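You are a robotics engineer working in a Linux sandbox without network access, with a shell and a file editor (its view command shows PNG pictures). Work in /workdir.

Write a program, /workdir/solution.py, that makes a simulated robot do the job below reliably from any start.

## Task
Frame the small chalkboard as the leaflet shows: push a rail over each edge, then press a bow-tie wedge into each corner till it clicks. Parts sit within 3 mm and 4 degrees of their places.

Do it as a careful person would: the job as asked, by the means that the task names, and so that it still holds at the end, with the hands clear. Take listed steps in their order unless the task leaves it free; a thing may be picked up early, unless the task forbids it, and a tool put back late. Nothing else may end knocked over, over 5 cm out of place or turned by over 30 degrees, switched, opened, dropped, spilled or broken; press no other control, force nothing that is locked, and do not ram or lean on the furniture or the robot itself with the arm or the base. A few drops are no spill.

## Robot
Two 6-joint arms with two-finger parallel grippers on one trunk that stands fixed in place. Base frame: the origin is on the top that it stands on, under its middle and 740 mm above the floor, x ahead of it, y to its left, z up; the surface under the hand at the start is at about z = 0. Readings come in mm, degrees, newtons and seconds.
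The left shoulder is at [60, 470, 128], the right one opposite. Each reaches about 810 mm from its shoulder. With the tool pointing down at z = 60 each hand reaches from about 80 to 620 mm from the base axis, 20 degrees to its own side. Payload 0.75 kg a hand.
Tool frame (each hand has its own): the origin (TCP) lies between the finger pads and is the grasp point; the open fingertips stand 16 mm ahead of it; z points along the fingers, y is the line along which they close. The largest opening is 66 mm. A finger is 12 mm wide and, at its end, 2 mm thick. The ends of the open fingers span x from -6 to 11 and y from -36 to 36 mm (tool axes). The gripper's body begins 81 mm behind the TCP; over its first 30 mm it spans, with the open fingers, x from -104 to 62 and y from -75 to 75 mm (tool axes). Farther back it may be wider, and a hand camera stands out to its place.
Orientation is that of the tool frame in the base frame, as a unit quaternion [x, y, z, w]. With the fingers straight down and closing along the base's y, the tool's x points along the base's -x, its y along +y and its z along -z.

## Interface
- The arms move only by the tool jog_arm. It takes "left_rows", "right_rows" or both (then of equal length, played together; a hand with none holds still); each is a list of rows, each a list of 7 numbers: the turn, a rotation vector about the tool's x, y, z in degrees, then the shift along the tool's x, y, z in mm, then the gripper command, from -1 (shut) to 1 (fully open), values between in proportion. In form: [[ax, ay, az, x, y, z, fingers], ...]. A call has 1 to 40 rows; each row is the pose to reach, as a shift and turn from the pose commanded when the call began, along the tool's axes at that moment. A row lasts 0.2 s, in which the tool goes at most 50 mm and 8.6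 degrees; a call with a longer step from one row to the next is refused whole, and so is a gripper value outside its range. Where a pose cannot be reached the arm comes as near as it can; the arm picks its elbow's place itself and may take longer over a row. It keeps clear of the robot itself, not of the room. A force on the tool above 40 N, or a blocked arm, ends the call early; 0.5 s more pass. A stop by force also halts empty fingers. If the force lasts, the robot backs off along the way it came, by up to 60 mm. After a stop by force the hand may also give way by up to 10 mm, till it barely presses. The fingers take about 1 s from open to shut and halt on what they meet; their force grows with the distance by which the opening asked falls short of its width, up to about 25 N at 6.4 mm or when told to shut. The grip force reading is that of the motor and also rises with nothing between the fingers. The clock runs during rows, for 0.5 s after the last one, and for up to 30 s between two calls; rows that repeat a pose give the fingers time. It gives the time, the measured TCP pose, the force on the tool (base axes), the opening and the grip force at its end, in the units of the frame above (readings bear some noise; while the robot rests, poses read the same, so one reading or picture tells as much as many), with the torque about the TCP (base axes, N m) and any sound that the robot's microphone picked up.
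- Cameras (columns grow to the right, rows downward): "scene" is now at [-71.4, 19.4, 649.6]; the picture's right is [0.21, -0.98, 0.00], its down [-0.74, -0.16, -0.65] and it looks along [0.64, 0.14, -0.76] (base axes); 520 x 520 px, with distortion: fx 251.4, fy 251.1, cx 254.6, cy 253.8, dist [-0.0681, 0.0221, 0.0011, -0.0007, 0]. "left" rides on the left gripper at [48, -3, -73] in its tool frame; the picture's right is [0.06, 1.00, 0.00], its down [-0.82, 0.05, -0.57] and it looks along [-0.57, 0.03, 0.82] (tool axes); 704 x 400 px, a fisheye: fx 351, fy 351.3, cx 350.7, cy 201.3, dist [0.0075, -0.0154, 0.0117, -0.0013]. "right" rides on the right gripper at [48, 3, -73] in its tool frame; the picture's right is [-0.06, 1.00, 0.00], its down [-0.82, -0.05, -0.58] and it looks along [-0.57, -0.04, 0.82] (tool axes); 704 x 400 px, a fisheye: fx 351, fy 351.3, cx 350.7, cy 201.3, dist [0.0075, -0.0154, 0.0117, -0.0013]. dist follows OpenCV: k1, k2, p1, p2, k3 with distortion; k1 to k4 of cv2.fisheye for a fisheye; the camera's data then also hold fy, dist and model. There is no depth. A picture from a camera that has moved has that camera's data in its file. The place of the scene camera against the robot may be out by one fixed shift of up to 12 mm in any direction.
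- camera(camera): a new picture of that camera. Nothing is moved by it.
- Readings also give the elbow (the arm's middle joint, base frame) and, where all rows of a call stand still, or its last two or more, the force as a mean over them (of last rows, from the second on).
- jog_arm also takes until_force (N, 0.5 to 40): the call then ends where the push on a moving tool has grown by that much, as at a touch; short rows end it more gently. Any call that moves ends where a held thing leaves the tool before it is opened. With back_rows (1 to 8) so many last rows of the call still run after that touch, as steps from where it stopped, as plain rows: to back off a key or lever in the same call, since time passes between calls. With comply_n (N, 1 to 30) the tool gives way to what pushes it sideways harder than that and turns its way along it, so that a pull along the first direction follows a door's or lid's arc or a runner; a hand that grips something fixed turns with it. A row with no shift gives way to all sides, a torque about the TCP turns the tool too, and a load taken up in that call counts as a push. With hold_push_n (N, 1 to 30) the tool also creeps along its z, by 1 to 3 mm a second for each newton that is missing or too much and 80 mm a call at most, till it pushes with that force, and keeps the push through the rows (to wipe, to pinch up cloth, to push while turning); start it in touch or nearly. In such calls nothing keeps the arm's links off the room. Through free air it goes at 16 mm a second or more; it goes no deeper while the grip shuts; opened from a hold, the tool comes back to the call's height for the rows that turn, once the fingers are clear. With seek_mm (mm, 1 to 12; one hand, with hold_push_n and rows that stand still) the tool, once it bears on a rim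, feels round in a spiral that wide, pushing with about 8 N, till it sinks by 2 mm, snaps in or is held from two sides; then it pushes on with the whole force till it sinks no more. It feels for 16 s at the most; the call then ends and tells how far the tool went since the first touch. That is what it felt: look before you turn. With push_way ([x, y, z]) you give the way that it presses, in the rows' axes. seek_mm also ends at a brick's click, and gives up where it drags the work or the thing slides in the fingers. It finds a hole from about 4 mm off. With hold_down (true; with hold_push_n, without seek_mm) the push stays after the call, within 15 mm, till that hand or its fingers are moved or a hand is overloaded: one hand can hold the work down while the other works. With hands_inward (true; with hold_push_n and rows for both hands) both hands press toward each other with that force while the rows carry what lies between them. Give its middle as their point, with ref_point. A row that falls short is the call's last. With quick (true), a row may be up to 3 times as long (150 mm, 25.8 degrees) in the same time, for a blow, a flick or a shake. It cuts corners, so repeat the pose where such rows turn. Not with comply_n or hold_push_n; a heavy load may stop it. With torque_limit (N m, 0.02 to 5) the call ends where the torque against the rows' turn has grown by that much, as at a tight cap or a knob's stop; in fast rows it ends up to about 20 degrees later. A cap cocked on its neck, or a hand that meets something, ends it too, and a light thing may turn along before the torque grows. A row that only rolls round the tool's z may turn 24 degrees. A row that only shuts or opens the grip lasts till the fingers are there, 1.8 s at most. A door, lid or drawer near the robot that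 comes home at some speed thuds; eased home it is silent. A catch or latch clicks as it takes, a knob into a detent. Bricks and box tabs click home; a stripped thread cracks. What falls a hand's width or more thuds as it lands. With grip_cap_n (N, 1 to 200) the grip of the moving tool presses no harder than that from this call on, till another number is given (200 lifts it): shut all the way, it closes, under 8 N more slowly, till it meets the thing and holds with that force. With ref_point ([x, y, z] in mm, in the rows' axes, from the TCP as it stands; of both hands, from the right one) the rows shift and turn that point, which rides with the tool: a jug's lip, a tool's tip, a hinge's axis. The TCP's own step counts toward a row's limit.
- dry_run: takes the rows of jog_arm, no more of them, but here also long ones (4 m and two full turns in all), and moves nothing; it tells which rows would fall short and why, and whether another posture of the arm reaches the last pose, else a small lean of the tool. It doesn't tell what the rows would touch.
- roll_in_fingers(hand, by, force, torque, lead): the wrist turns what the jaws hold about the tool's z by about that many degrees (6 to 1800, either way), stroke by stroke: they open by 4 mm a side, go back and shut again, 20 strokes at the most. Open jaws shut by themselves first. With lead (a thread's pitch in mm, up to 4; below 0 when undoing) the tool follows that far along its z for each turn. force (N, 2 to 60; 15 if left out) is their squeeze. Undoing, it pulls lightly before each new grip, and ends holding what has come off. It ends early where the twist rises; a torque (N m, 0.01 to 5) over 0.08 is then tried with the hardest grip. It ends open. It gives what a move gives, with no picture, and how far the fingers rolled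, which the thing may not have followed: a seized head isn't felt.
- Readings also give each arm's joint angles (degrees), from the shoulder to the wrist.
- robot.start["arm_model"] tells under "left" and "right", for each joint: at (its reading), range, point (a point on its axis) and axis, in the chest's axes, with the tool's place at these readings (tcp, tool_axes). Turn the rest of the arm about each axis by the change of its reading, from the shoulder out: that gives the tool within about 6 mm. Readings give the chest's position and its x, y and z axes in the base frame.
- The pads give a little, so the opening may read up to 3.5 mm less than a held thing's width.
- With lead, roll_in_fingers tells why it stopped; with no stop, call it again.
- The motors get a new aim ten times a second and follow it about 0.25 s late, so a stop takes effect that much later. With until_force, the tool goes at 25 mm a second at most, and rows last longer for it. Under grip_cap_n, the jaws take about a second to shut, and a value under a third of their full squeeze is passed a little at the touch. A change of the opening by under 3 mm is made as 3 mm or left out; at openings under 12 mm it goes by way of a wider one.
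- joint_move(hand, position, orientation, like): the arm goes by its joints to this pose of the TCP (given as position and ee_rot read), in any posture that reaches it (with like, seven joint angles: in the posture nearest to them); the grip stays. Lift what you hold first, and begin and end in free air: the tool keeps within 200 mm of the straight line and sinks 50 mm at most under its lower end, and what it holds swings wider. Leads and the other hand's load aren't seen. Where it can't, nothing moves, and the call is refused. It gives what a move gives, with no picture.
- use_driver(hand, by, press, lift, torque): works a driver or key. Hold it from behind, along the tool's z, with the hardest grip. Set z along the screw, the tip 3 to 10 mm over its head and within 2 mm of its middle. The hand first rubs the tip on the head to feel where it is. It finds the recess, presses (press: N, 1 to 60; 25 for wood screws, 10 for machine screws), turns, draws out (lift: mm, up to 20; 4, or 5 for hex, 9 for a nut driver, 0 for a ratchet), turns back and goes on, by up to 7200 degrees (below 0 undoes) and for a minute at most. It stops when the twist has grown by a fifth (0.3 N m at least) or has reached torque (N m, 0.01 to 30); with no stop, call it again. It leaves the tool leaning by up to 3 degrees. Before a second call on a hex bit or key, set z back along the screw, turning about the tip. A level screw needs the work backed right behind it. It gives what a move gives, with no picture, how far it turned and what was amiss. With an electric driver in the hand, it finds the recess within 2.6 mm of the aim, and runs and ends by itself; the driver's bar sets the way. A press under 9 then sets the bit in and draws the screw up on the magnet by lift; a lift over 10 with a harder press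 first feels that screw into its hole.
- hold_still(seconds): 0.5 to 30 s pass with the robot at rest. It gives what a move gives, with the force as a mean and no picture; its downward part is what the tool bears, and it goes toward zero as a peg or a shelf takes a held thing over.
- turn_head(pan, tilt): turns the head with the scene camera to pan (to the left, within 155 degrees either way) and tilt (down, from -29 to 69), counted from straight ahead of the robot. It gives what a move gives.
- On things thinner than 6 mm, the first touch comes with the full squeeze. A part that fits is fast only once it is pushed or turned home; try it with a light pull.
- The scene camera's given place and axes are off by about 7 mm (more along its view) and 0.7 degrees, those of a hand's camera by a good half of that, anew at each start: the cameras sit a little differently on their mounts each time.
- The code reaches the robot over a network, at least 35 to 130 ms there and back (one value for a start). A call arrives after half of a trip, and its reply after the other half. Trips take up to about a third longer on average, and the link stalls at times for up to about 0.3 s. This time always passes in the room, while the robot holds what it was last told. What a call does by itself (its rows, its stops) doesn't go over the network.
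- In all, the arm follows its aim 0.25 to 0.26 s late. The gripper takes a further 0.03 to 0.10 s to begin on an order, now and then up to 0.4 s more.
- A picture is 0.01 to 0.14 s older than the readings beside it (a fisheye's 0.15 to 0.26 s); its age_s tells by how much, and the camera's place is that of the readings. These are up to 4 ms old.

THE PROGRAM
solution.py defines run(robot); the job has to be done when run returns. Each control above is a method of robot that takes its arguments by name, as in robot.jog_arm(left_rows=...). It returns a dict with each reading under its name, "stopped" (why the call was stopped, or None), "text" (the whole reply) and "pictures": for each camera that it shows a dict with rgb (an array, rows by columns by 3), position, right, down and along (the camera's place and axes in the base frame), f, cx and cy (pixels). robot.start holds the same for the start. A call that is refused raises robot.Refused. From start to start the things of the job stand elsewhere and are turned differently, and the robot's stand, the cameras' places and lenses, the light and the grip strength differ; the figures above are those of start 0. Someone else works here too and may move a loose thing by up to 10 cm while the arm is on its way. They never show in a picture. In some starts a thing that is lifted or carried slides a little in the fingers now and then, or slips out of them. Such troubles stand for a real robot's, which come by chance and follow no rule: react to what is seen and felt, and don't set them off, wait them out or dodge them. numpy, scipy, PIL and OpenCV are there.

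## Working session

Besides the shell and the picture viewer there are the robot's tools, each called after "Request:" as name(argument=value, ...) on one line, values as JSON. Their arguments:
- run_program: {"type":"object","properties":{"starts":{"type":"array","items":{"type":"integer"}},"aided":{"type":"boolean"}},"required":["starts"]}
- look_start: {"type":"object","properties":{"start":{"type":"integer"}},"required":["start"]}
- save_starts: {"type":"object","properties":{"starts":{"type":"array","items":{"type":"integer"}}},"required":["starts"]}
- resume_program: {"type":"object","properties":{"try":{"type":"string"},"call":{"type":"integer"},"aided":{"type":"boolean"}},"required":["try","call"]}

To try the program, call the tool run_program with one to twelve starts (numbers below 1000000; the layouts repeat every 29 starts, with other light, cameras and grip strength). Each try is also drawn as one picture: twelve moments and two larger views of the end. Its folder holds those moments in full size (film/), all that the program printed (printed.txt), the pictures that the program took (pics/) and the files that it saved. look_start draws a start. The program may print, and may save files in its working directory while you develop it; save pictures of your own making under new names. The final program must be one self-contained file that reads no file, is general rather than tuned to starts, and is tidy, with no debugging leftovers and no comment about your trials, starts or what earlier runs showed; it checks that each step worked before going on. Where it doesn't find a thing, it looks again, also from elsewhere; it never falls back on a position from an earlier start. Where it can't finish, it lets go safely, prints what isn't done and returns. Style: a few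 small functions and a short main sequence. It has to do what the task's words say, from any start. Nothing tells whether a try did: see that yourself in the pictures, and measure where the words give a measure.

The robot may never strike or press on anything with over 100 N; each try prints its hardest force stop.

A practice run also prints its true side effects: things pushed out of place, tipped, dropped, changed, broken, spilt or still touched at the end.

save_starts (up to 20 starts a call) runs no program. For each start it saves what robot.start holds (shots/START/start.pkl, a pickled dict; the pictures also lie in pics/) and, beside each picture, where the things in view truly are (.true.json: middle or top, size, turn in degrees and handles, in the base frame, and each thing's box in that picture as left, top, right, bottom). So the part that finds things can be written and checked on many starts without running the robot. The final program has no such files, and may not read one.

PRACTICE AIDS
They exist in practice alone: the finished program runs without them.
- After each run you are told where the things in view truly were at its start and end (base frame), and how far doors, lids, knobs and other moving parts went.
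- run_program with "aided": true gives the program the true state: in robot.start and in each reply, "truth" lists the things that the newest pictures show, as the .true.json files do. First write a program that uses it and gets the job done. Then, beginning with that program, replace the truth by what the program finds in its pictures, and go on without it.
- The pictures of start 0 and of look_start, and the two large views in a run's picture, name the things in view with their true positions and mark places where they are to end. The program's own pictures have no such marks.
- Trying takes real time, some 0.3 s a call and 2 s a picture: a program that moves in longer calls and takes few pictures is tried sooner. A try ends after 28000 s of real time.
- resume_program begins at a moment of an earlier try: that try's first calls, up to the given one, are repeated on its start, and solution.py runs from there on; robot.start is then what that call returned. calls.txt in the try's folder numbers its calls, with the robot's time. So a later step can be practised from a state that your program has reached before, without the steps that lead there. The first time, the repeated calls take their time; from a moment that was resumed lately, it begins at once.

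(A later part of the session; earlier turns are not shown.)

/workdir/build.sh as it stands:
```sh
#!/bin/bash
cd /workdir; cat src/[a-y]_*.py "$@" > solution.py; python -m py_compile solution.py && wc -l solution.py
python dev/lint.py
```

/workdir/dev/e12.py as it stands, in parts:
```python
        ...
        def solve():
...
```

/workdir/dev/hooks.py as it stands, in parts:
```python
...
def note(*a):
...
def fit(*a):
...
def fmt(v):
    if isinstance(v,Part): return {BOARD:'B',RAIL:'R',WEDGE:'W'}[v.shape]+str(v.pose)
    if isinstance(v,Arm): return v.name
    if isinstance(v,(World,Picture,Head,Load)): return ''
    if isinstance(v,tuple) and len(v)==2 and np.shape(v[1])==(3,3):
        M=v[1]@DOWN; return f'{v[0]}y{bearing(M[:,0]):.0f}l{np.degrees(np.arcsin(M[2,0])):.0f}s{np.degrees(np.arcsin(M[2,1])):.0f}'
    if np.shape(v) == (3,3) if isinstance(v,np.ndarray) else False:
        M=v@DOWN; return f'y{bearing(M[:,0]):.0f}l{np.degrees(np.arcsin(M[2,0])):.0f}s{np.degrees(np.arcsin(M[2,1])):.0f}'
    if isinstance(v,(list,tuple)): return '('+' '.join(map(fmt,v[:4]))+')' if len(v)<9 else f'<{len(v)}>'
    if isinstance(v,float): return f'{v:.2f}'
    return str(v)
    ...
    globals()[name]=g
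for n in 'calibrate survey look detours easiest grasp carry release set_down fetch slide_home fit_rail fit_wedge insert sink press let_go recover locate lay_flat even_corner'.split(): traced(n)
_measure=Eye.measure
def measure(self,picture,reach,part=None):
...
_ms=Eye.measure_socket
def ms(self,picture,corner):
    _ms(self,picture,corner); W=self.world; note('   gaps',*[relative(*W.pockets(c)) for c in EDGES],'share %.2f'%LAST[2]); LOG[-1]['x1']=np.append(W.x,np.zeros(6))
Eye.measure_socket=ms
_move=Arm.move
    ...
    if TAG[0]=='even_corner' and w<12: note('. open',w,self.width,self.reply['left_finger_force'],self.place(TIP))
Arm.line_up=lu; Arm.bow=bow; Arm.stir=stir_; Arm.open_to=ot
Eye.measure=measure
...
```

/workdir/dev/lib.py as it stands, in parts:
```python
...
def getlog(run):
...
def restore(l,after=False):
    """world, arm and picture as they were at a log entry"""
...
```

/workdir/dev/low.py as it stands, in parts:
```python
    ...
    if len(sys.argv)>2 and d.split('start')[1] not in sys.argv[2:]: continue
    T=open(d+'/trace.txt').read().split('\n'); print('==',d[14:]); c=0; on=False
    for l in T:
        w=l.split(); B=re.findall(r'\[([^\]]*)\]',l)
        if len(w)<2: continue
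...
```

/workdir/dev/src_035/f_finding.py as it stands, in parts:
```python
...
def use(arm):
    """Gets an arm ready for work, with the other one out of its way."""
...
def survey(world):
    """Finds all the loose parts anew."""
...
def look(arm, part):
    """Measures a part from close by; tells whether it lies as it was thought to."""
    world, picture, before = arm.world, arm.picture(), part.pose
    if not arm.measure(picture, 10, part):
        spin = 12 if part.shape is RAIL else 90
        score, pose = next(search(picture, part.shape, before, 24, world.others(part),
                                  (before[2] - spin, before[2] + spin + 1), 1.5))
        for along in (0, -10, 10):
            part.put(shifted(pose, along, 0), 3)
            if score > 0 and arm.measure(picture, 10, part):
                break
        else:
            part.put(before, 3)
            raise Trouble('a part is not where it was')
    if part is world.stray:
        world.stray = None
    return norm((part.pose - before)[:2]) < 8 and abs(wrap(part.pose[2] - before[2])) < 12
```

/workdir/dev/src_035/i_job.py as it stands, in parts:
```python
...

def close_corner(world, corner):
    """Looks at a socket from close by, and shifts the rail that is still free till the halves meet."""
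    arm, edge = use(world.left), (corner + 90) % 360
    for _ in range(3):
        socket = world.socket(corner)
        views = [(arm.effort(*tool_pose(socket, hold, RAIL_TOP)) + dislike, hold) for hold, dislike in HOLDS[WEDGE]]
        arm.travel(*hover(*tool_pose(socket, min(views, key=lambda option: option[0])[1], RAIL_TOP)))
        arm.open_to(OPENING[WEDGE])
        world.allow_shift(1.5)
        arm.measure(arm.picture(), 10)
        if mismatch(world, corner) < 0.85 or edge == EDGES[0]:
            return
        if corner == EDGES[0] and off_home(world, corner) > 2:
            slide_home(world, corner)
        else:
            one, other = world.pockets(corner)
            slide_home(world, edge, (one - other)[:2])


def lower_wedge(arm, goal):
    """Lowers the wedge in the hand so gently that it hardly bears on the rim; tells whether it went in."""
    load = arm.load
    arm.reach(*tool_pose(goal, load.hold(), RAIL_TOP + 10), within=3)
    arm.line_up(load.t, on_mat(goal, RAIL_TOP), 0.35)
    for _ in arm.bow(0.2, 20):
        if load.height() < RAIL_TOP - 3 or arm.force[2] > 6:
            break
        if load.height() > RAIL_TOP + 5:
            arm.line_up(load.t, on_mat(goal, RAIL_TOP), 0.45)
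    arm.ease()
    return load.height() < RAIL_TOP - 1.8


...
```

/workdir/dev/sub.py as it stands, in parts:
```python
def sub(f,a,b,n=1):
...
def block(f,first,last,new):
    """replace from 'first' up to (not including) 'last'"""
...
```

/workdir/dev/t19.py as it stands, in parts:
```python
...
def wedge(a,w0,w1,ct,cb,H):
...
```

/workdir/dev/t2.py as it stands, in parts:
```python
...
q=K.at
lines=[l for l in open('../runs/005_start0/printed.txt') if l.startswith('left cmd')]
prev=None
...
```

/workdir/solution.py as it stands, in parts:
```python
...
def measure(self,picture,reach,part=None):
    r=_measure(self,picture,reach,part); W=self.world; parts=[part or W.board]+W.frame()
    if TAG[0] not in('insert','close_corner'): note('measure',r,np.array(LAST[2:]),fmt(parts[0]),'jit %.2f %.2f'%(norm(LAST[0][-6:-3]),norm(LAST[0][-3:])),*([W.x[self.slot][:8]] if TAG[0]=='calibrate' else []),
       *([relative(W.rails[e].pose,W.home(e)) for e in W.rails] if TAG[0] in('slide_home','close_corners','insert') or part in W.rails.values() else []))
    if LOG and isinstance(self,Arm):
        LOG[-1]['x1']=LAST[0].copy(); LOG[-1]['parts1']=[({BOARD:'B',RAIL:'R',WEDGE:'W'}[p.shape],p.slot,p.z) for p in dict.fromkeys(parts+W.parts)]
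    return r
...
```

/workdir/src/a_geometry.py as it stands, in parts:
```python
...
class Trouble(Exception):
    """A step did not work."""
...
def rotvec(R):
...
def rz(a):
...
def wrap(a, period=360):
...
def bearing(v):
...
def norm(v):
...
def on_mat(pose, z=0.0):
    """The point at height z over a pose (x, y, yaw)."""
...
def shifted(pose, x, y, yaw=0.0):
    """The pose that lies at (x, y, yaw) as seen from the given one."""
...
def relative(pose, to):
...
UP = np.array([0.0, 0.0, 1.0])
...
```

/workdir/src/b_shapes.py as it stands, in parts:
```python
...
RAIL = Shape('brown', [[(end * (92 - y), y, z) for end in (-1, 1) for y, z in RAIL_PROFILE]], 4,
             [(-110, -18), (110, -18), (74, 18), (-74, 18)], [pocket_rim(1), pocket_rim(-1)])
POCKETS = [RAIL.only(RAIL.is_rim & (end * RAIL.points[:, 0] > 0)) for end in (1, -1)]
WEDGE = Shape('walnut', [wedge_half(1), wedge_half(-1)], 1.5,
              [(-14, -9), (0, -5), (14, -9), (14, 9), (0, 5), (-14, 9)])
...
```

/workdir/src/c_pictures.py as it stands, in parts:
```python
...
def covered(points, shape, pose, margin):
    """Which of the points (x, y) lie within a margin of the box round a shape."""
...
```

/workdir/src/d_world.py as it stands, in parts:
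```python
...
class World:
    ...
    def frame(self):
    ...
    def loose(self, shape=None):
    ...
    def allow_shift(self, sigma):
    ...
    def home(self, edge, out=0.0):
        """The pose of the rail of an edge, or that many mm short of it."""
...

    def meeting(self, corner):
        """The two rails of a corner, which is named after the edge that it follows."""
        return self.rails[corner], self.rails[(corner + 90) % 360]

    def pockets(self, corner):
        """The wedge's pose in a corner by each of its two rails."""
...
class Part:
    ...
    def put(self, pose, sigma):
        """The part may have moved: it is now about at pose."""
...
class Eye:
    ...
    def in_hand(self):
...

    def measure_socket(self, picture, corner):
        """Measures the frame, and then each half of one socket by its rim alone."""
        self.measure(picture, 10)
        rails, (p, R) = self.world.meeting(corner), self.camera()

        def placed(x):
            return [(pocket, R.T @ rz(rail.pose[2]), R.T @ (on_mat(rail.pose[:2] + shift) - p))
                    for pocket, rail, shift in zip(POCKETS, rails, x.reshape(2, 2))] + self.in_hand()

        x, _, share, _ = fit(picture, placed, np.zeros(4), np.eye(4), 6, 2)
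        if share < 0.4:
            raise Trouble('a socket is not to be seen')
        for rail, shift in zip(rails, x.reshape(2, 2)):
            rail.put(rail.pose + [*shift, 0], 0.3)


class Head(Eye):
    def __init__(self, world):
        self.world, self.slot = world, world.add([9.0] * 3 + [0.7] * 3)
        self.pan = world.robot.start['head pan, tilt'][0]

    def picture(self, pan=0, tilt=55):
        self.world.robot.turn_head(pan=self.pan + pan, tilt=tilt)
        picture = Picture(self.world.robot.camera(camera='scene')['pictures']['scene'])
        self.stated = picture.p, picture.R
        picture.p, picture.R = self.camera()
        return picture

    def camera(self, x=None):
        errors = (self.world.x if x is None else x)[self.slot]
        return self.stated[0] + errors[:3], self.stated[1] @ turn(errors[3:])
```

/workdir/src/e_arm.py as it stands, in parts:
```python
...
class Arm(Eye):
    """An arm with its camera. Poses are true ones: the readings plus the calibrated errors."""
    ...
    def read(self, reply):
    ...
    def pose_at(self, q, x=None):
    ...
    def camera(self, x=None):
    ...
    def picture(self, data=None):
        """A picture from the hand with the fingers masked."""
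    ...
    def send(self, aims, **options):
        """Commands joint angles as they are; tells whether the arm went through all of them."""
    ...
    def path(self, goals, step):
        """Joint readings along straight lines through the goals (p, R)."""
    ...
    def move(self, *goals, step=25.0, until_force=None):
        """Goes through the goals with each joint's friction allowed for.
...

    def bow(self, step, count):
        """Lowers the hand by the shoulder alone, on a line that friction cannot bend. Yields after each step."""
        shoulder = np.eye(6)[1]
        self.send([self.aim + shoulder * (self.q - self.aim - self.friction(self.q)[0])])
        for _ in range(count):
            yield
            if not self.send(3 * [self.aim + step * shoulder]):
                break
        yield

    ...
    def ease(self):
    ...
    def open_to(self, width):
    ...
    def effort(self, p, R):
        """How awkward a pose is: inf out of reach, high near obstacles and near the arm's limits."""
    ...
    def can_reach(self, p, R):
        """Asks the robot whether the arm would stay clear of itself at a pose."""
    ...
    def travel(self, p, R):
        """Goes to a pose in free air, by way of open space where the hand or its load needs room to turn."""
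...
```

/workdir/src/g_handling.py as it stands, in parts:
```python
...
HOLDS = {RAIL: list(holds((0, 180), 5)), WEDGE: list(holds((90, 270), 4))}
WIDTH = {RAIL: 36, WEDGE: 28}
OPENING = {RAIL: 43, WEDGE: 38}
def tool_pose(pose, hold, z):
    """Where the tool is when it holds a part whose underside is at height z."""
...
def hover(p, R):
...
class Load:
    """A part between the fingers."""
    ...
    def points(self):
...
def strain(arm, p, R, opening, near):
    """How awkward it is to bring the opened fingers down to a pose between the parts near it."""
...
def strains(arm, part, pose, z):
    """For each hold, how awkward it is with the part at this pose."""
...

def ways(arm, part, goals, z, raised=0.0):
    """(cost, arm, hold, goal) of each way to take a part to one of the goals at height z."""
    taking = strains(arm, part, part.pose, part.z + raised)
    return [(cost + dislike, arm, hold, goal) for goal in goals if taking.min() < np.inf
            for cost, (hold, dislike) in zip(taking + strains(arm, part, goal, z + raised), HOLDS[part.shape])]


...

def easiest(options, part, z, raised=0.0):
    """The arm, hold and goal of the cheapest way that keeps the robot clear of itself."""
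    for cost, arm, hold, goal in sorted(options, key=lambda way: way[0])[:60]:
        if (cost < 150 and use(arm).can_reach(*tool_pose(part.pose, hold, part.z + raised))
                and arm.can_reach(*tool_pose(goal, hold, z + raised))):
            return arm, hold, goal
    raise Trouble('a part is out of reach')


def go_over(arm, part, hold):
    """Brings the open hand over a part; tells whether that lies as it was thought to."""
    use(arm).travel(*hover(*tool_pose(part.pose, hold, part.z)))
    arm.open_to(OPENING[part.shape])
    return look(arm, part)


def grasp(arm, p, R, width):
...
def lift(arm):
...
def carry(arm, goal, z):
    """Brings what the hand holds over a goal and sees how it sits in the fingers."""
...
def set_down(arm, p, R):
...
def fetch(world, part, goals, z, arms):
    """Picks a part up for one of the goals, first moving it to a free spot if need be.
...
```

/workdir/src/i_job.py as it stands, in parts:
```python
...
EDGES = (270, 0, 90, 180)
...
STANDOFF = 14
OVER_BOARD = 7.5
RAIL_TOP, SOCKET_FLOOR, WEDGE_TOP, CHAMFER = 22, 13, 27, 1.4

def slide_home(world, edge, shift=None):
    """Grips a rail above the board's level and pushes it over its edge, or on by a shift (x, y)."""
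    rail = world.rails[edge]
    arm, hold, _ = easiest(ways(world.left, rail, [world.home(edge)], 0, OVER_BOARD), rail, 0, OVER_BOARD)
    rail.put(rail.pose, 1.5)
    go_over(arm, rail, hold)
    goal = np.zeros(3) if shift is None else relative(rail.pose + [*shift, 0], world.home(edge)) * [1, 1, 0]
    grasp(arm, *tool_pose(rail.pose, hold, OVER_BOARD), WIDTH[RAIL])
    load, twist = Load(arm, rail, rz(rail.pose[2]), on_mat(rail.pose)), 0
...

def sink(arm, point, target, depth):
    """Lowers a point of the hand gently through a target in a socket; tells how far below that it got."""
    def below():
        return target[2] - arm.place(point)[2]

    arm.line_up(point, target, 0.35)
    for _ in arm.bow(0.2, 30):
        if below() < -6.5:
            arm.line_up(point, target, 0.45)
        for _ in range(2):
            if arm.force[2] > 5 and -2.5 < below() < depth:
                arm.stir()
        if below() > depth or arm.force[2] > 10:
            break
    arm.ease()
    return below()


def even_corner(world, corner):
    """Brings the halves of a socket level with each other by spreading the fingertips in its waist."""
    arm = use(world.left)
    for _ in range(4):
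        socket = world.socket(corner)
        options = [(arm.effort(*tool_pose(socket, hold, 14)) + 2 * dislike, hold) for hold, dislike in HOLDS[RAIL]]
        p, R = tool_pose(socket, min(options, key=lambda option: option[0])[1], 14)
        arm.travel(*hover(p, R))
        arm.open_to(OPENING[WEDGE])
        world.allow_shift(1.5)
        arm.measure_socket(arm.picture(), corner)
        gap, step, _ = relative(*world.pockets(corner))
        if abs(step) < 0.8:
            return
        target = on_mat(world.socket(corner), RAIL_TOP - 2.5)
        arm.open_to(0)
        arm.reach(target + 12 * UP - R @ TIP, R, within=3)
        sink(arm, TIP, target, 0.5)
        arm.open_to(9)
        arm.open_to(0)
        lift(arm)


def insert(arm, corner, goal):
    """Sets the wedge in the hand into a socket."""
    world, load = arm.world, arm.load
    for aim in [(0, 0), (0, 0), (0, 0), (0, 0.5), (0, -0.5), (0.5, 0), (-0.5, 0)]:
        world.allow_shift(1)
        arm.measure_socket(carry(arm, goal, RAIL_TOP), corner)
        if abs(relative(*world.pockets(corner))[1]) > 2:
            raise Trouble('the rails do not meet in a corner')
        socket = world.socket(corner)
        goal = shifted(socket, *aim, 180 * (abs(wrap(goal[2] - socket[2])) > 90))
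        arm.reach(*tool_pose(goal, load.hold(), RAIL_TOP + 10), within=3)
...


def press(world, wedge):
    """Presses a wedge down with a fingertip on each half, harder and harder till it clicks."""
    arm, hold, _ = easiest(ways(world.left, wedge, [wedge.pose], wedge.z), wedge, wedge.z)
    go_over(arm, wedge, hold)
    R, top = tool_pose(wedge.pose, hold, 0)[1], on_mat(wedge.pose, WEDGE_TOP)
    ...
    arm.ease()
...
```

View /workdir/dev/m1.png

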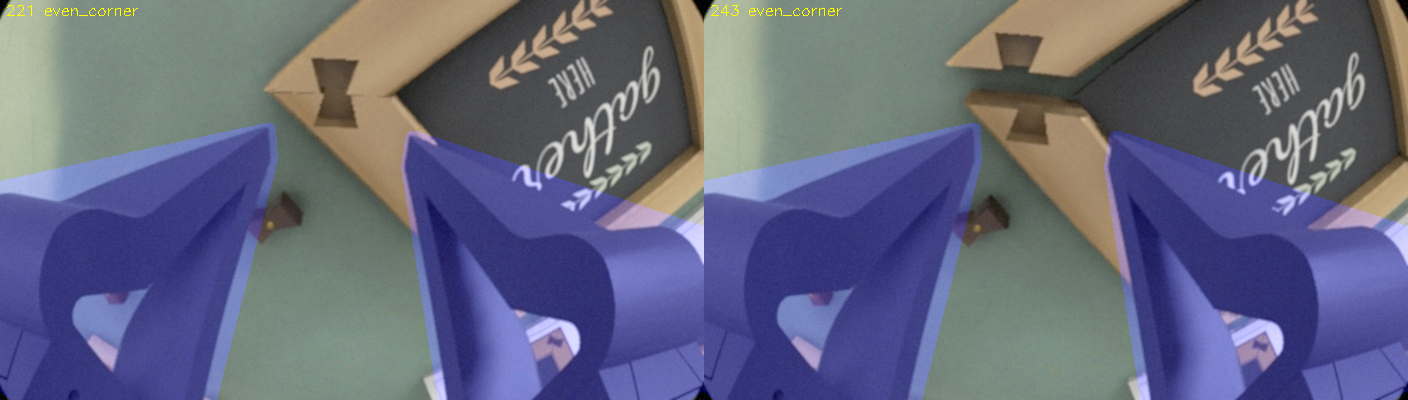

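```bash
cd /workdir; cat > /tmp/ed.py <<'E'
import sys; sys.path.insert(0,'/workdir/dev')
from sub import *
sub('src/e_arm.py',"""    def bow(self, step, count):
""","""    def nudge(self, point, shift):
        \"\"\"Moves a point of the hand by (x, y, yaw) with the wrist alone, which is finer than the whole arm.\"\"\"
        def pose(turns=0):
            return np.append(self.place(point, turns)[:2], bearing(self.pose_at(self.q + turns)[1][:, 1]))

        wrist, goal = np.eye(6)[3:], pose() + shift
        rates = np.array([wrap(pose(0.1 * joint) - pose()) for joint in wrist]) / 0.1
        for _ in range(3):
            lead = (self.aim - self.q)[3:]
            turns = np.clip(lead + 0.7 * np.linalg.solve(rates.T, wrap(goal - pose())), -1.5, 1.5) - lead
            self.send(3 * [self.aim + turns @ wrist])

    def bow(self, step, count):
""")
block('src/d_world.py',"    def measure_socket(","class Head",'''    def measure_socket(self, picture, corner):
        """Measures the frame, and then each half of one socket by its rim alone."""
        rails = self.world.meeting(corner)

        def placed(x):
            p, R = self.camera()
            return [(pocket, R.T @ rz(rail.pose[2]), R.T @ (on_mat(rail.pose[:2] + shift) - p))
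                    for pocket, rail, shift in zip(POCKETS, rails, x.reshape(2, 2))] + self.in_hand()

        for sigma, reach in (1.2, 10), (5, 36):
            self.world.allow_shift(sigma)
            self.measure(picture, reach)
            x, _, share, _ = fit(picture, placed, np.zeros(4), np.eye(4), 6, 2)
            if share > 0.65:
                for rail, shift in zip(rails, x.reshape(2, 2)):
                    rail.put(rail.pose + [*shift, 0], 0.3)
                return True
        return False


''')
sub('src/d_world.py',"""    def meeting(self, corner):
""","""    def centre_board(self):
        \"\"\"With its edges hidden in the rails, the board is where they are.\"\"\"
        offs = [relative(shifted(rail.pose, 0, 92, -edge), self.board.pose) for edge, rail in self.rails.items()]
        self.board.put(shifted(self.board.pose, *np.median(offs, 0)), 0.5)

    def meeting(self, corner):
""")
sub('src/g_handling.py',"""    arm.open_to(0)
    if abs(arm.width - width + 1) > 3:
""","""    arm.ease()
    arm.open_to(0)
    if abs(arm.width - width + 1) > 3:
""")
sub('src/g_handling.py',"""def ways(arm, part, goals, z, raised=0.0):
    \"\"\"(cost, arm, hold, goal) of each way to take a part to one of the goals at height z.\"\"\"
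    taking = strains(arm, part, part.pose, part.z + raised)
    return [(cost + dislike, arm, hold, goal) for goal in goals if taking.min() < np.inf
            for cost, (hold, dislike) in zip(taking + strains(arm, part, goal, z + raised), HOLDS[part.shape])]
""","""def ways(arm, part, goals, z):
    \"\"\"(cost, arm, hold, goal) of each way to take a part to one of the goals at height z.\"\"\"
    taking = strains(arm, part, part.pose, 0)
    return [(cost + dislike, arm, hold, goal) for goal in goals if taking.min() < np.inf
            for cost, (hold, dislike) in zip(taking + strains(arm, part, goal, z), HOLDS[part.shape])]
""")
block('src/g_handling.py',"def easiest(","def go_over(",'''def easiest(options, part, z):
    """The arm, hold and goal of the cheapest way that keeps the robot clear of itself."""
    for cost, arm, hold, goal in sorted(options, key=lambda way: way[0])[:60]:
        if (cost < 150 and use(arm).can_reach(*tool_pose(part.pose, hold, 0))
                and arm.can_reach(*tool_pose(goal, hold, z))):
            return arm, hold, goal
    raise Trouble('a part is out of reach')


def best_hold(arm, shape, pose, offset):
    """The least awkward hold, moved by an offset, on a part that stays where it is."""
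    options = [(((t + offset, M), dislike)) for (t, M), dislike in HOLDS[shape]]
    for hold, _ in sorted(options, key=lambda o: strain(arm, *tool_pose(pose, o[0], 0), 0, []) + o[1]):
        if arm.effort(*tool_pose(pose, hold, 0)) < 150 and arm.can_reach(*tool_pose(pose, hold, 0)):
            return hold
    raise Trouble('the frame is out of reach')


''')
sub('src/g_handling.py',"[(((t + offset, M), dislike)) for","[((t + offset, M), dislike) for")
sub('src/g_handling.py',"use(arm).travel(*hover(*tool_pose(part.pose, hold, part.z)))","use(arm).travel(*hover(*tool_pose(part.pose, hold, 0)))")
sub('src/f_finding.py',"""            part.put(before, 3)
            raise""","""            part.put(before, 3)
            world.rails = {edge: rail for edge, rail in world.rails.items() if rail is not part}
            raise""")
block('src/i_job.py',"def slide_home(","def sink(",'''def steer(world, rail, along, goal):
    """Grips a rail above the board's level, that far from its middle, and slides it to the pose goal()."""
    arm = use(world.left)
    hold = best_hold(arm, RAIL, rail.pose, [along, 0, OVER_BOARD])
    rail.put(rail.pose, 1.5)
    go_over(arm, rail, hold)
    grasp(arm, *tool_pose(rail.pose, hold, 0), WIDTH[RAIL])
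    load = Load(arm, rail, rz(rail.pose[2]), on_mat(rail.pose))
    for _ in range(6):
        world.allow_shift(0.4)
        rail.put(load.pose(), 0.7)
        arm.measure(arm.picture(), 6, rail)
        load = Load(arm, rail, rz(rail.pose[2]), on_mat(rail.pose))
        if misfit(rail, goal()) < 0.7:
            break
        if misfit(rail, goal()) < 4.5:
            arm.nudge(load.t, wrap(goal() - rail.pose))
            continue
        arm.move(tool_pose(shifted(goal(), 0, -2), load.hold(), -0.5), step=2, until_force=20)
        # Gripping anew takes the arm's weight off the rail.
        arm.ease()
        arm.open_to(OPENING[RAIL])
        arm.open_to(0)
    rail.put(load.pose(), 0.7)
    world.allow_shift(0.5)
    arm.ease()
    arm.open_to(OPENING[RAIL])
    lift(arm)
    look(arm, rail)


def misfit(rail, goal):
    """About how far the ends of a rail are from where they belong."""
    return norm(relative(rail.pose, goal) * [1, 1, 1.6])


def lay_rail(world, edge):
    """Lays a rail before an edge of the board, unless one is there already."""
    survey(world)
    place = world.home(edge, STANDOFF)
    for rail in world.loose(RAIL):
        if misfit(rail, world.home(edge, STANDOFF / 2)) < STANDOFF:
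            return rail
    in_the_way = [part for part in world.loose() if covered(part.points(), RAIL, place, 18).any()]
    rail = min(world.loose(RAIL), key=lambda part: (part not in in_the_way, part.pose[1]))
    for part in in_the_way:
        if part is not rail:
            fetch(world, part, [], 0, [])
    arm, _ = fetch(world, rail, [place], 0, [world.left, world.right])
    world.allow_shift(1)
    arm.measure(carry(arm, place, 0), 10)
    set_down(arm, *tool_pose(world.home(edge, STANDOFF), arm.load.hold(), 0))
    look(arm, rail)
    return rail


def fit_rail(world, edge):
    if edge not in world.rails:
        world.rails[edge] = lay_rail(world, edge)
    steer(world, world.rails[edge], 0, lambda: world.home(edge))
    if misfit(world.rails[edge], world.home(edge)) > 3:
        raise Trouble('a rail did not go over its edge')


def trued(world, corner):
    """The poses in which the two rails of a corner would meet. A rail that has a wedge can only pivot."""
    nominal = shifted(world.home(corner), 90, 2)
    offs = np.array([relative(pocket, nominal)[:2] for pocket in world.pockets(corner)])
    wedged = [(corner + side) % 360 in world.wedges for side in (-90, 90)]
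    target = [offs[k, k] if wedged[k] else min(offs[:, k], key=abs) for k in (0, 1)]
    (x, y), (u, v) = target - offs
    one, other = world.meeting(corner)
    return shifted(one.pose, x, y / 2, np.degrees(y / 180)), shifted(other.pose, v, -u / 2, np.degrees(u / 180))


def mismatch(world, corner):
    """How badly the two halves of a socket fit each other; a wedge draws in up to about 1."""
    gap, step, _ = relative(*world.pockets(corner))
    return max(abs(gap) / 3.5, abs(step) / 2)


def close_corner(world, corner):
    """Looks at a socket from close by, and moves its rails till the halves meet."""
    arm, rails = use(world.left), world.meeting(corner)
    for _ in range(4):
        socket = world.socket(corner)
        arm.travel(*hover(*tool_pose(socket, best_hold(arm, WEDGE, socket, RAIL_TOP * UP), 0)))
        arm.open_to(OPENING[WEDGE])
        seen = arm.measure_socket(arm.picture(), corner)
        world.centre_board()
        if seen and mismatch(world, corner) < 0.85:
            return
        if seen:
            k = np.argmax([misfit(rail, goal) for rail, goal in zip(rails, trued(world, corner))])
            steer(world, rails[k], -58 if k else 58, lambda: trued(world, corner)[k])
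        else:
            for rail in rails:
                go_over(arm, rail, best_hold(arm, RAIL, rail.pose, OVER_BOARD * UP))


''')
block('src/i_job.py',"def even_corner(","def insert(","")
sub('src/i_job.py',"""        world.allow_shift(1)
        arm.measure_socket(carry(arm, goal, RAIL_TOP), corner)
        if abs(relative(*world.pockets(corner))[1]) > 2:
""","""        if not arm.measure_socket(carry(arm, goal, RAIL_TOP), corner) or mismatch(world, corner) > 1.2:
""")
sub('src/i_job.py',"""    arm, hold, _ = easiest(ways(world.left, wedge, [wedge.pose], wedge.z), wedge, wedge.z)
    go_over""","""    arm = use(world.left)
    hold = best_hold(arm, WEDGE, wedge.pose, wedge.z * UP)
    go_over""")
sub('src/i_job.py',"""        even_corner(world, corner)
""","""        for edge in set(EDGES) - set(world.rails):
            fit_rail(world, edge)
        close_corner(world, corner)
""")
s=open('/workdir/dev/hooks.py').read()
s=s.replace('even_corner','close_corner').replace("slide_home","steer").replace(" fit_rail fit_wedge"," fit_rail lay_rail fit_wedge")
s=s.replace("    _ms(self,picture,corner); W=self.world;","    r=_ms(self,picture,corner); W=self.world;").replace("np.append(W.x,np.zeros(6))\n","np.append(W.x,np.zeros(6)); return r\n")
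s=s.replace("if TAG[0] not in('insert','close_corner'): note('measure'","if TAG[0] not in('insert','close_corner') or not r: note('measure'")
s=s.replace("Arm.line_up=lu;","""_nudge=Arm.nudge
def nudge(self,point,shift):
    a=self.place(point); R=self.pose()[1]; _nudge(self,point,shift); note('. nudge',shift,'got',self.place(point)-a,'%.2f'%rotvec(self.pose()[1]@R.T)[2],'lead',(self.aim-self.q)[3:],'F',self.force)
Arm.nudge=nudge; Arm.line_up=lu;""")
s=s.replace("    if isinstance(v,Arm): return v.name","    if isinstance(v,Arm): return v.name\n    if callable(v): return ''")
open('/workdir/dev/hooks.py','w').write(s)
E
python /tmp/ed.py; ./build.sh dev/hooks.py | grep -v "LAST\|SNAP"; cd dev; cat > t31.py <<'E'
from lib import *
import lib
l=[l for l in getlog('37') if l['call']==243][0]; W,A,P=restore(l,False)
rails=[p for p in W.parts if p.shape is RAIL]
W.rails={e:min(rails,key=lambda r:norm((r.pose-W.home(e))[:2])) for e in EDGES}
print([r.pose for r in W.frame()]); print(A.measure_socket(P,270),lib.LAST[2:],relative(*W.pockets(270))); print([r.pose for r in W.frame()]); W.centre_board(); print(W.board.pose)
for c in EDGES:
    g=trued(W,c); print(c,relative(*W.pockets(c)),[relative(a,r.pose) for a,r in zip(g,W.meeting(c))]); x=W.x.copy()
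    for a,r in zip(g,W.meeting(c)): r.put(a,0)
    print('   ',relative(*W.pockets(c))); W.x=x
E
python t31.py
```

```text
1621 solution.py
[array([364.04, 130.83,   0.04]), array([271.4 , 130.07, -90.65]), array([363.72,  39.72,   0.52]), array([456.45, 131.58,  89.49]), array([365.25, 222.82, 179.88])]
True (1.0, np.float64(0.0)) [-15.97  -7.61   0.34]
[array([364.34, 128.62,   0.26]), array([260.78, 129.75, -93.65]), array([362.91,  24.51,  -3.98]), array([458.8 , 131.51,  88.62]), array([365.25, 222.81, 179.88])]
[365.96 127.39  -2.52]
270 [-15.97  -7.61   0.34] [array([0.  , 8.26, 5.26]), array([-0.  ,  3.17, -2.02])]
    [-0.38 -0.06  7.61]
0 [-16.02 -14.21  -2.6 ] [array([ 0.  , 10.7 ,  6.81]), array([ 0.  ,  0.43, -0.27])]
    [-0.24  0.22  4.48]
90 [-1.98 -3.29 -1.26] [array([-1.08, -0.  ,  0.  ]), array([-3.68,  0.  ,  0.  ])]
    [-0.12  0.1  -1.26]
180 [-6.09  3.29  3.53] [array([0., 0., 0.]), array([-1.85,  3.33, -2.12])]
    [-0.16 -0.22  5.65]
```

```bash
cd /workdir; cat > /tmp/ed.py <<'E'
import sys; sys.path.insert(0,'/workdir/dev')
from sub import *
block('src/d_world.py',"    def centre_board(","    def meeting(",'''    def centre_board(self):
        """Once its edges are hidden in the rails, the board is where they are."""
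        offs = [relative(shifted(rail.pose, 0, 92, -edge), self.board.pose) for edge, rail in self.rails.items()]
        if (np.ptp(offs, axis=0) < [7, 7, 3]).all():
            self.board.put(shifted(self.board.pose, *np.median(offs, 0)), 0.5)

''')
block('src/i_job.py',"def trued(","def mismatch(",'''def trued(world, corner):
    """The poses in which the two rails of a corner would meet. A rail that has a wedge can only pivot."""
    nominal = shifted(world.home(corner), 90, 2)
    offs = np.array([relative(pocket, nominal)[:2] for pocket in world.pockets(corner)])
    wedged = [(corner + side) % 360 in world.wedges for side in (-90, 90)]
    target = [offs[k, k] if wedged[k] else min(offs[:, k], key=abs) for k in (0, 1)]
    (_, y), (x, _) = target - offs
    one, other = world.meeting(corner)
    return (shifted(one.pose, 0, y / 2, np.degrees(y / 180)) if wedged[0] else shifted(nominal, *target) - ARM,
            shifted(other.pose, 0, -x / 2, np.degrees(x / 180)) if wedged[1] else 0)


''')
block('src/i_job.py',"    return (shifted(one.pose, 0, y / 2","def mismatch(",'''    moved = rz(nominal[2]) @ [*target, 0]
    return (shifted(one.pose, 0, y / 2, np.degrees(y / 180)) if wedged[0] else world.home(corner) + moved,
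            shifted(other.pose, 0, -x / 2, np.degrees(x / 180)) if wedged[1] else world.home(corner + 90) + moved)


''')
E
python /tmp/ed.py; ./build.sh dev/hooks.py | grep -v "LAST\|SNAP"; cd dev; python t31.py; sed -i "s/lower_wedge/sink/g; s/slide_home/steer/" sum.py; sed -i "s/^for c in EDGES:/W.wedges={0:0,180:0}\nfor c in EDGES:/" t31.py; python t31.py | tail -8
```

```text
1624 solution.py
[array([364.04, 130.83,   0.04]), array([271.4 , 130.07, -90.65]), array([363.72,  39.72,   0.52]), array([456.45, 131.58,  89.49]), array([365.25, 222.82, 179.88])]
True (1.0, np.float64(0.0)) [-15.97  -7.61   0.34]
[array([364.34, 128.62,   0.26]), array([260.78, 129.75, -93.65]), array([362.91,  24.51,  -3.98]), array([458.8 , 131.51,  88.62]), array([365.25, 222.81, 179.88])]
[364.34 128.62   0.26]
270 [-15.97  -7.61   0.34] [array([-0.76, 10.02,  3.91]), array([-0.63, 13.77,  4.24])]
    [0. 0. 0.]
0 [-16.02 -14.21  -2.6 ] [array([ 0.71, 14.76,  4.24]), array([0.02, 2.58, 1.64])]
    [0. 0. 0.]
90 [-1.98 -3.29 -1.26] [array([-0.91,  1.13,  1.64]), array([0.01, 0.6 , 0.38])]
    [0. 0. 0.]
180 [-6.09  3.29  3.53] [array([0.01, 0.93, 0.38]), array([-0.53, 12.87,  3.91])]
    [-0.  0.  0.]
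270 [-15.97  -7.61   0.34] [array([0.  , 8.09, 5.15]), array([-0.  ,  3.56, -2.27])]
    [-0.02 -0.87  7.76]
0 [-16.02 -14.21  -2.6 ] [array([ 0.71, 14.76,  4.24]), array([0.02, 2.58, 1.64])]
    [0. 0. 0.]
90 [-1.98 -3.29 -1.26] [array([0.  , 1.87, 1.19]), array([ 0.  , -0.45,  0.29])]
    [ 0.04 -0.02 -0.36]
180 [-6.09  3.29  3.53] [array([0.01, 0.93, 0.38]), array([-0.53, 12.87,  3.91])]
    [-0.  0.  0.]
```

Request:
run_program(starts=[1,5,7,9])

```text
start 1: the program ran to its end; ended at 1064 s after 618 calls; force stops 0; side effects: none; picture: runs/038_start1/film.png
truly, at the start (base frame, mm): grooved frame rail middle [368.0, 389.0, 11.0], turned 2.0 degrees; grooved frame rail middle [349.0, -31.0, 11.0], turned 23.0 degrees; grooved frame rail middle [522.0, -236.0, 11.0], turned -177.0 degrees; grooved frame rail middle [314.0, 313.0, 11.0], turned -170.0 degrees; bow-tie wedge middle [388.0, 475.0, 7.0], turned 108.0 degrees; bow-tie wedge middle [588.0, 485.0, 7.0], turned 20.0 degrees; bow-tie wedge middle [183.0, -221.0, 7.0], turned 93.0 degrees; bow-tie wedge middle [370.0, -202.0, 7.0], turned -111.0 degrees; small lettered chalkboard middle [360.0, 125.0, 8.0], turned -90.0 degrees; frame leaflet middle [609.0, 154.0, 133.0], turned -91.0 degrees; pumpkin rib middle [365.0, -349.0, 67.0], turned 90.0 degrees; pumpkin rib middle [300.0, -349.0, 67.0], turned 90.0 degrees; pumpkin rib middle [430.0, -349.0, 67.0], turned 90.0 degrees
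truly, at the end (base frame, mm): grooved frame rail middle [361.0, 220.0, 11.0], turned -179.0 degrees; grooved frame rail middle [364.0, 35.0, 11.0], turned 1.0 degrees; grooved frame rail middle [270.0, 126.0, 11.0], turned -89.0 degrees; grooved frame rail middle [454.0, 129.0, 11.0], turned 91.0 degrees; bow-tie wedge middle [273.0, 36.0, 20.0], turned -89.0 degrees; bow-tie wedge middle [454.0, 39.0, 20.0], turned -179.0 degrees; bow-tie wedge middle [271.0, 217.0, 20.0], turned -179.0 degrees; bow-tie wedge middle [451.0, 219.0, 20.0], turned -89.0 degrees; pumpkin rib middle [300.0, -349.0, 67.0], turned 90.0 degrees; pumpkin rib middle [365.0, -349.0, 67.0], turned 90.0 degrees; pumpkin rib middle [430.0, -349.0, 67.0], turned 90.0 degrees; slotted oak stand middle [365.0, -535.0, 64.0], turned -90.0 degrees; lantern roof middle [285.0, 672.0, 34.0], turned -88.0 degrees; carrying ring middle [150.0, 730.0, 24.0], turned -60.0 degrees; grooved corner post middle [310.0, 800.0, 70.0], turned 0.0 degrees; grooved corner post middle [380.0, 800.0, 70.0], turned 90.0 degrees
The chalkboard is framed.
cpu 31.467418143 calls 618 pics 88

start 5: the program ran to its end; ended at 1193 s after 673 calls; force stops 0; side effects: none; picture: runs/038_start5/film.png
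truly, at the start (base frame, mm): grooved frame rail middle [284.0, 459.0, 11.0], turned -162.0 degrees; grooved frame rail middle [221.0, 10.0, 11.0], turned 160.0 degrees; grooved frame rail middle [325.0, -97.0, 11.0], turned -1.0 degrees; grooved frame rail middle [341.0, 347.0, 11.0], turned -9.0 degrees; bow-tie wedge middle [368.0, 586.0, 7.0], turned -20.0 degrees; bow-tie wedge middle [511.0, 538.0, 7.0], turned 156.0 degrees; bow-tie wedge middle [256.0, -181.0, 7.0], turned 47.0 degrees; bow-tie wedge middle [532.0, -133.0, 7.0], turned -122.0 degrees; slotted oak stand middle [365.0, -485.0, 64.0], turned -90.0 degrees; pumpkin rib middle [365.0, -299.0, 67.0], turned 90.0 degrees; pumpkin rib middle [430.0, -299.0, 67.0], turned 90.0 degrees; pumpkin rib middle [300.0, -299.0, 67.0], turned 90.0 degrees; pumpkin leaflet middle [619.0, -485.0, 133.0], turned -90.0 degrees; lantern roof middle [285.0, 722.0, 34.0], turned -88.0 degrees; frame leaflet middle [599.0, 245.0, 133.0], turned -94.0 degrees; grooved corner post middle [380.0, 850.0, 70.0], turned 90.0 degrees
truly, at the end (base frame, mm): grooved frame rail middle [360.0, 270.0, 11.0], turned -180.0 degrees; grooved frame rail middle [359.0, 86.0, 11.0], turned 0.0 degrees; grooved frame rail middle [267.0, 178.0, 11.0], turned -90.0 degrees; grooved frame rail middle [451.0, 178.0, 11.0], turned 90.0 degrees; bow-tie wedge middle [269.0, 88.0, 20.0], turned -90.0 degrees; bow-tie wedge middle [449.0, 88.0, 20.0], turned 0.0 degrees; bow-tie wedge middle [270.0, 268.0, 20.0], turned 180.0 degrees; bow-tie wedge middle [449.0, 268.0, 20.0], turned -90.0 degrees; pumpkin rib middle [300.0, -299.0, 67.0], turned 90.0 degrees; pumpkin rib middle [365.0, -299.0, 67.0], turned 90.0 degrees; pumpkin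 rib middle [430.0, -299.0, 67.0], turned 90.0 degrees; slotted oak stand middle [365.0, -485.0, 64.0], turned -90.0 degrees; lantern roof middle [285.0, 722.0, 34.0], turned -88.0 degrees; small lettered chalkboard middle [359.0, 178.0, 8.0], turned -90.0 degrees; carrying ring middle [150.0, 780.0, 24.0], turned -60.0 degrees; pumpkin leaflet middle [619.0, -485.0, 133.0], turned -90.0 degrees
The chalkboard is framed.
cpu 47.583855952 calls 673 pics 100

start 7: the program ran to its end; ended at 1185 s after 663 calls; force stops 0; side effects: none; picture: runs/038_start7/film.png
truly, at the start (base frame, mm): grooved frame rail middle [371.0, 390.0, 11.0], turned -172.0 degrees; grooved frame rail middle [488.0, 62.0, 11.0], turned -89.0 degrees; grooved frame rail middle [388.0, -133.0, 11.0], turned 5.0 degrees; grooved frame rail middle [150.0, 181.0, 11.0], turned 163.0 degrees; bow-tie wedge middle [251.0, 501.0, 7.0], turned 103.0 degrees; bow-tie wedge middle [528.0, 386.0, 7.0], turned -70.0 degrees; bow-tie wedge middle [256.0, -196.0, 7.0], turned 103.0 degrees; bow-tie wedge middle [300.0, -38.0, 7.0], turned -145.0 degrees; small lettered chalkboard middle [360.0, 125.0, 8.0], turned -90.0 degrees; frame leaflet middle [619.0, 125.0, 133.0], turned -90.0 degrees; pumpkin rib middle [300.0, -349.0, 67.0], turned 90.0 degrees; pumpkin rib middle [365.0, -349.0, 67.0], turned 90.0 degrees; pumpkin rib middle [430.0, -349.0, 67.0], turned 90.0 degrees
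truly, at the end (base frame, mm): grooved frame rail middle [361.0, 218.0, 11.0], turned 179.0 degrees; grooved frame rail middle [359.0, 33.0, 11.0], turned -1.0 degrees; grooved frame rail middle [452.0, 125.0, 11.0], turned 89.0 degrees; grooved frame rail middle [268.0, 127.0, 11.0], turned -91.0 degrees; bow-tie wedge middle [268.0, 37.0, 20.0], turned -91.0 degrees; bow-tie wedge middle [449.0, 34.0, 20.0], turned 179.0 degrees; bow-tie wedge middle [271.0, 217.0, 20.0], turned 179.0 degrees; bow-tie wedge middle [451.0, 215.0, 20.0], turned 90.0 degrees; pumpkin rib middle [300.0, -349.0, 67.0], turned 90.0 degrees; pumpkin rib middle [365.0, -349.0, 67.0], turned 90.0 degrees; pumpkin rib middle [430.0, -349.0, 67.0], turned 90.0 degrees; slotted oak stand middle [365.0, -535.0, 64.0], turned -90.0 degrees; lantern roof middle [285.0, 672.0, 34.0], turned -88.0 degrees; carrying ring middle [150.0, 730.0, 24.0], turned -60.0 degrees; grooved corner post middle [310.0, 800.0, 70.0], turned 0.0 degrees; grooved corner post middle [380.0, 800.0, 70.0], turned 90.0 degrees
The chalkboard is framed.
cpu 31.064491327 calls 663 pics 90

start 9: the program ran to its end; ended at 1884 s after 974 calls; force stops 0; side effects: none; picture: runs/038_start9/film.png
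truly, at the start (base frame, mm): grooved frame rail middle [303.0, 445.0, 11.0], turned -52.0 degrees; grooved frame rail middle [256.0, -61.0, 11.0], turned -3.0 degrees; grooved frame rail middle [205.0, -130.0, 11.0], turned 1.0 degrees; grooved frame rail middle [260.0, 310.0, 11.0], turned 180.0 degrees; bow-tie wedge middle [317.0, 242.0, 7.0], turned -80.0 degrees; bow-tie wedge middle [111.0, 162.0, 7.0], turned -146.0 degrees; bow-tie wedge middle [145.0, 78.0, 7.0], turned -76.0 degrees; bow-tie wedge middle [319.0, -231.0, 7.0], turned 175.0 degrees; pumpkin leaflet middle [519.0, -535.0, 133.0], turned -90.0 degrees; pumpkin rib middle [330.0, -349.0, 67.0], turned 90.0 degrees; pumpkin rib middle [265.0, -349.0, 67.0], turned 90.0 degrees; slotted oak stand middle [265.0, -535.0, 64.0], turned -90.0 degrees; pumpkin rib middle [200.0, -349.0, 67.0], turned 90.0 degrees; mug middle [535.0, 685.0, 48.0], turned 60.0 degrees; lantern roof middle [185.0, 672.0, 34.0], turned -88.0 degrees; grooved corner post middle [280.0, 800.0, 70.0], turned 90.0 degrees
truly, at the end (base frame, mm): grooved frame rail middle [262.0, 216.0, 11.0], turned 180.0 degrees; grooved frame rail middle [259.0, 31.0, 11.0], turned 0.0 degrees; grooved frame rail middle [168.0, 124.0, 11.0], turned -91.0 degrees; grooved frame rail middle [352.0, 122.0, 11.0], turned 89.0 degrees; bow-tie wedge middle [349.0, 32.0, 20.0], turned 179.0 degrees; bow-tie wedge middle [352.0, 212.0, 20.0], turned -91.0 degrees; bow-tie wedge middle [169.0, 34.0, 20.0], turned 89.0 degrees; bow-tie wedge middle [172.0, 214.0, 20.0], turned 179.0 degrees; pumpkin rib middle [265.0, -349.0, 67.0], turned 90.0 degrees; pumpkin rib middle [200.0, -349.0, 67.0], turned 90.0 degrees; pumpkin rib middle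 [330.0, -349.0, 67.0], turned 90.0 degrees; slotted oak stand middle [265.0, -535.0, 64.0], turned -90.0 degrees; lantern roof middle [185.0, 672.0, 34.0], turned -88.0 degrees; pumpkin leaflet middle [519.0, -535.0, 133.0], turned -90.0 degrees; grooved corner post middle [280.0, 800.0, 70.0], turned 90.0 degrees; grooved corner post middle [210.0, 800.0, 70.0], turned 0.0 degrees
The chalkboard is framed.
cpu 37.058380278 calls 974 pics 119
```

```bash
cd /workdir; cat > dev/sum.py <<'E'
"""sum.py run: a short account of each try of a run"""
import sys,glob,re
for d in sorted(sum((glob.glob(f'/workdir/runs/{int(r.split("/")[0]):03d}_start'+(r+'/*').split('/')[1]) for r in sys.argv[1:]),[])):
    T=open(d+'/trace.txt').read().split('\n'); print('==',d[14:],open(d+'/printed.txt').read().strip().replace('\n',' | ')[-220:],end='')
    out=[];c=0
    for i,l in enumerate(T):
        w=l.split(); B=re.findall(r'\[([^\]]*)\]',l)
        if len(w)<2: continue
        if w[1] in('fit_rail','fit_wedge'):
            out.append(f'\n  {w[0]} {w[1][4]}{w[2]}:' if w[1][4]=='w' or w[2]=='270' else f'| {w[0]} r{w[2]}:'); c=(270,0,90,180).index(int(w[2]))
        elif w[1]=='!!':
            m=l.split(None,3)[3]
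            if not T[i-1].split()[1:2]==['!!']: out.append(f'[{w[0]} {w[2]} {m[9:-2] if m.startswith("Trouble") else m}]')
        elif w[1] in('detours','lay_flat','locate','steer'): out.append(w[1][:3])
        elif w[1]=='gaps': out.append('(%.1f %.1f)'%tuple(map(float,B[c].split()[:2])))
        elif w[1]=='grasp' and w[2]=='right': out.append('R')
        elif w[1]=='sink':
            j=next((k for k in range(i,len(T)) if T[k].split()[1:2]==['->']),None)
            out.append('sink%.1f'%float(T[j].split()[2])+'s'*T[j-1].count(' s[') if j else 'sink')
        elif w[1]=='load':
            z=float(B[1].split()[2])
            if abs(z)>1.8: out.append(f'slid{z:.0f}')
        elif w[1]=='#' and 'snap' not in l: out.append(f'#{w[0]} '+l.split('#')[1].strip()[:60]+';')
        elif w[1]=='#': out.append('snapF'+re.findall(r'F(-?\d+)',T[i+1])[-1] if 'bow' in T[i+1] else 'snap?')
    print(' '.join(out))
E
python dev/sum.py 38
```

```text
== 038_start1 The chalkboard is framed. | cpu 31.467418143 calls 618 pics 88
  24 r270: det R ste | 106 r0: R ste | 168 r90: ste | 234 r180: ste 
  277 w270: (-1.9 -0.0) (-1.4 -0.3) sink3.4s snapF27 
  343 w0: (-0.7 -1.3) det (-0.6 -1.4) sink-1.0ss (-0.9 -1.1) sink5.5s snapF21 
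  432 w90: (-0.4 0.6) det R (-0.6 0.7) sink1.4 snapF25 
  526 w180: (-1.1 -0.2) det det R (-1.0 -0.3) sink2.6s snapF14
== 038_start5 The chalkboard is framed. | cpu 47.583855952 calls 673 pics 100
  24 r270: R [58 set_down something is in the way of a part] loc 
  70 r270: R ste | 115 r0: ste | 162 r90: det [170 look a part is not where it was] | 171 r90: det #185 stopped in row 10 (left hand): the held thing left the tool;; [185 carry a part slipped out of the fingers] loc | 198 r90: det ste | 251 r180: ste 
  298 w270: (-0.4 -0.7) (-0.7 -0.7) sink2.0 snapF11 
  354 w0: (-0.3 0.2) det (-0.3 0.1) sink4.5s snapF12 
  406 w90: (0.0 0.4) det R slid3 (-0.1 0.4) sink4.6s snapF12 
  495 w180: (-0.1 -1.0) det R #515 stopped in row 6 (right hand): the held thing left the tool;; [515 carry a part slipped out of the fingers] loc 
  519 w180: (0.0 -0.9) det [532 look a part is not where it was] 
  535 w180: (-0.1 -0.8) det R [561 look a part is not where it was] loc lay loc 
  602 w180: (-0.1 -0.9) slid3 (-0.0 -0.9) sink1.9 snapF16
== 038_start7 The chalkboard is framed. | cpu 31.064491327 calls 663 pics 90
  24 r270: ste | 73 r0: det ste | 119 r90: det det R ste | 205 r180: ste 
  249 w270: (0.0 0.4) (0.2 0.4) sink1.5 snapF12 
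  306 w0: (0.0 -0.4) [323 look a part is not where it was] 
  325 w0: (0.0 -0.4) (0.1 -0.4) sink5.3s snapF9 
  384 w90: (-1.1 1.1) (-1.3 1.0) sink-0.0ssssss (-1.1 0.8) sink-0.5ssss (-1.8 0.6) sink-0.3sss (-2.1 0.3) sink3.4sss snapF20 
  545 w180: (-1.2 2.7) ste (-0.1 -0.0) det R (0.1 0.0) sink3.9 snapF20
== 038_start9 The chalkboard is framed. | cpu 37.058380278 calls 974 pics 119
  24 r270: det det R ste | 128 r0: R ste | 176 r90: det det ste | 245 r180: ste 
  292 w270: (0.2 -1.6) (0.1 -1.5) sink-1.1ssssssss (-0.5 -1.4) sink-0.6ssssss (0.3 -1.2) sink-0.7ssss (0.5 -1.1) sink-1.1ssss (-0.1 -0.2) sink1.0s snapF14 
  499 w0: (-0.3 -1.8) ste (-0.6 0.4) (-0.6 0.4) sink0.9 snapF22 
  603 w90: (-1.7 -0.1) (-0.9 -0.3) sink4.1s snapF12 
  675 w180: (-3.7 -0.6) ste (-2.5 0.9) det R (-2.2 0.9) sink-1.2ssss (-2.3 1.0) sink-0.8ssss (-2.0 2.3) sink-1.8ssss (-2.4 2.4) sink-1.7ssss (-2.9 3.3) [865 insert the rails do not meet in a corner] loc 
  886 w180: (-2.8 3.3) ste (-0.4 0.7) (-0.4 0.8) sink2.6 snapF17
```

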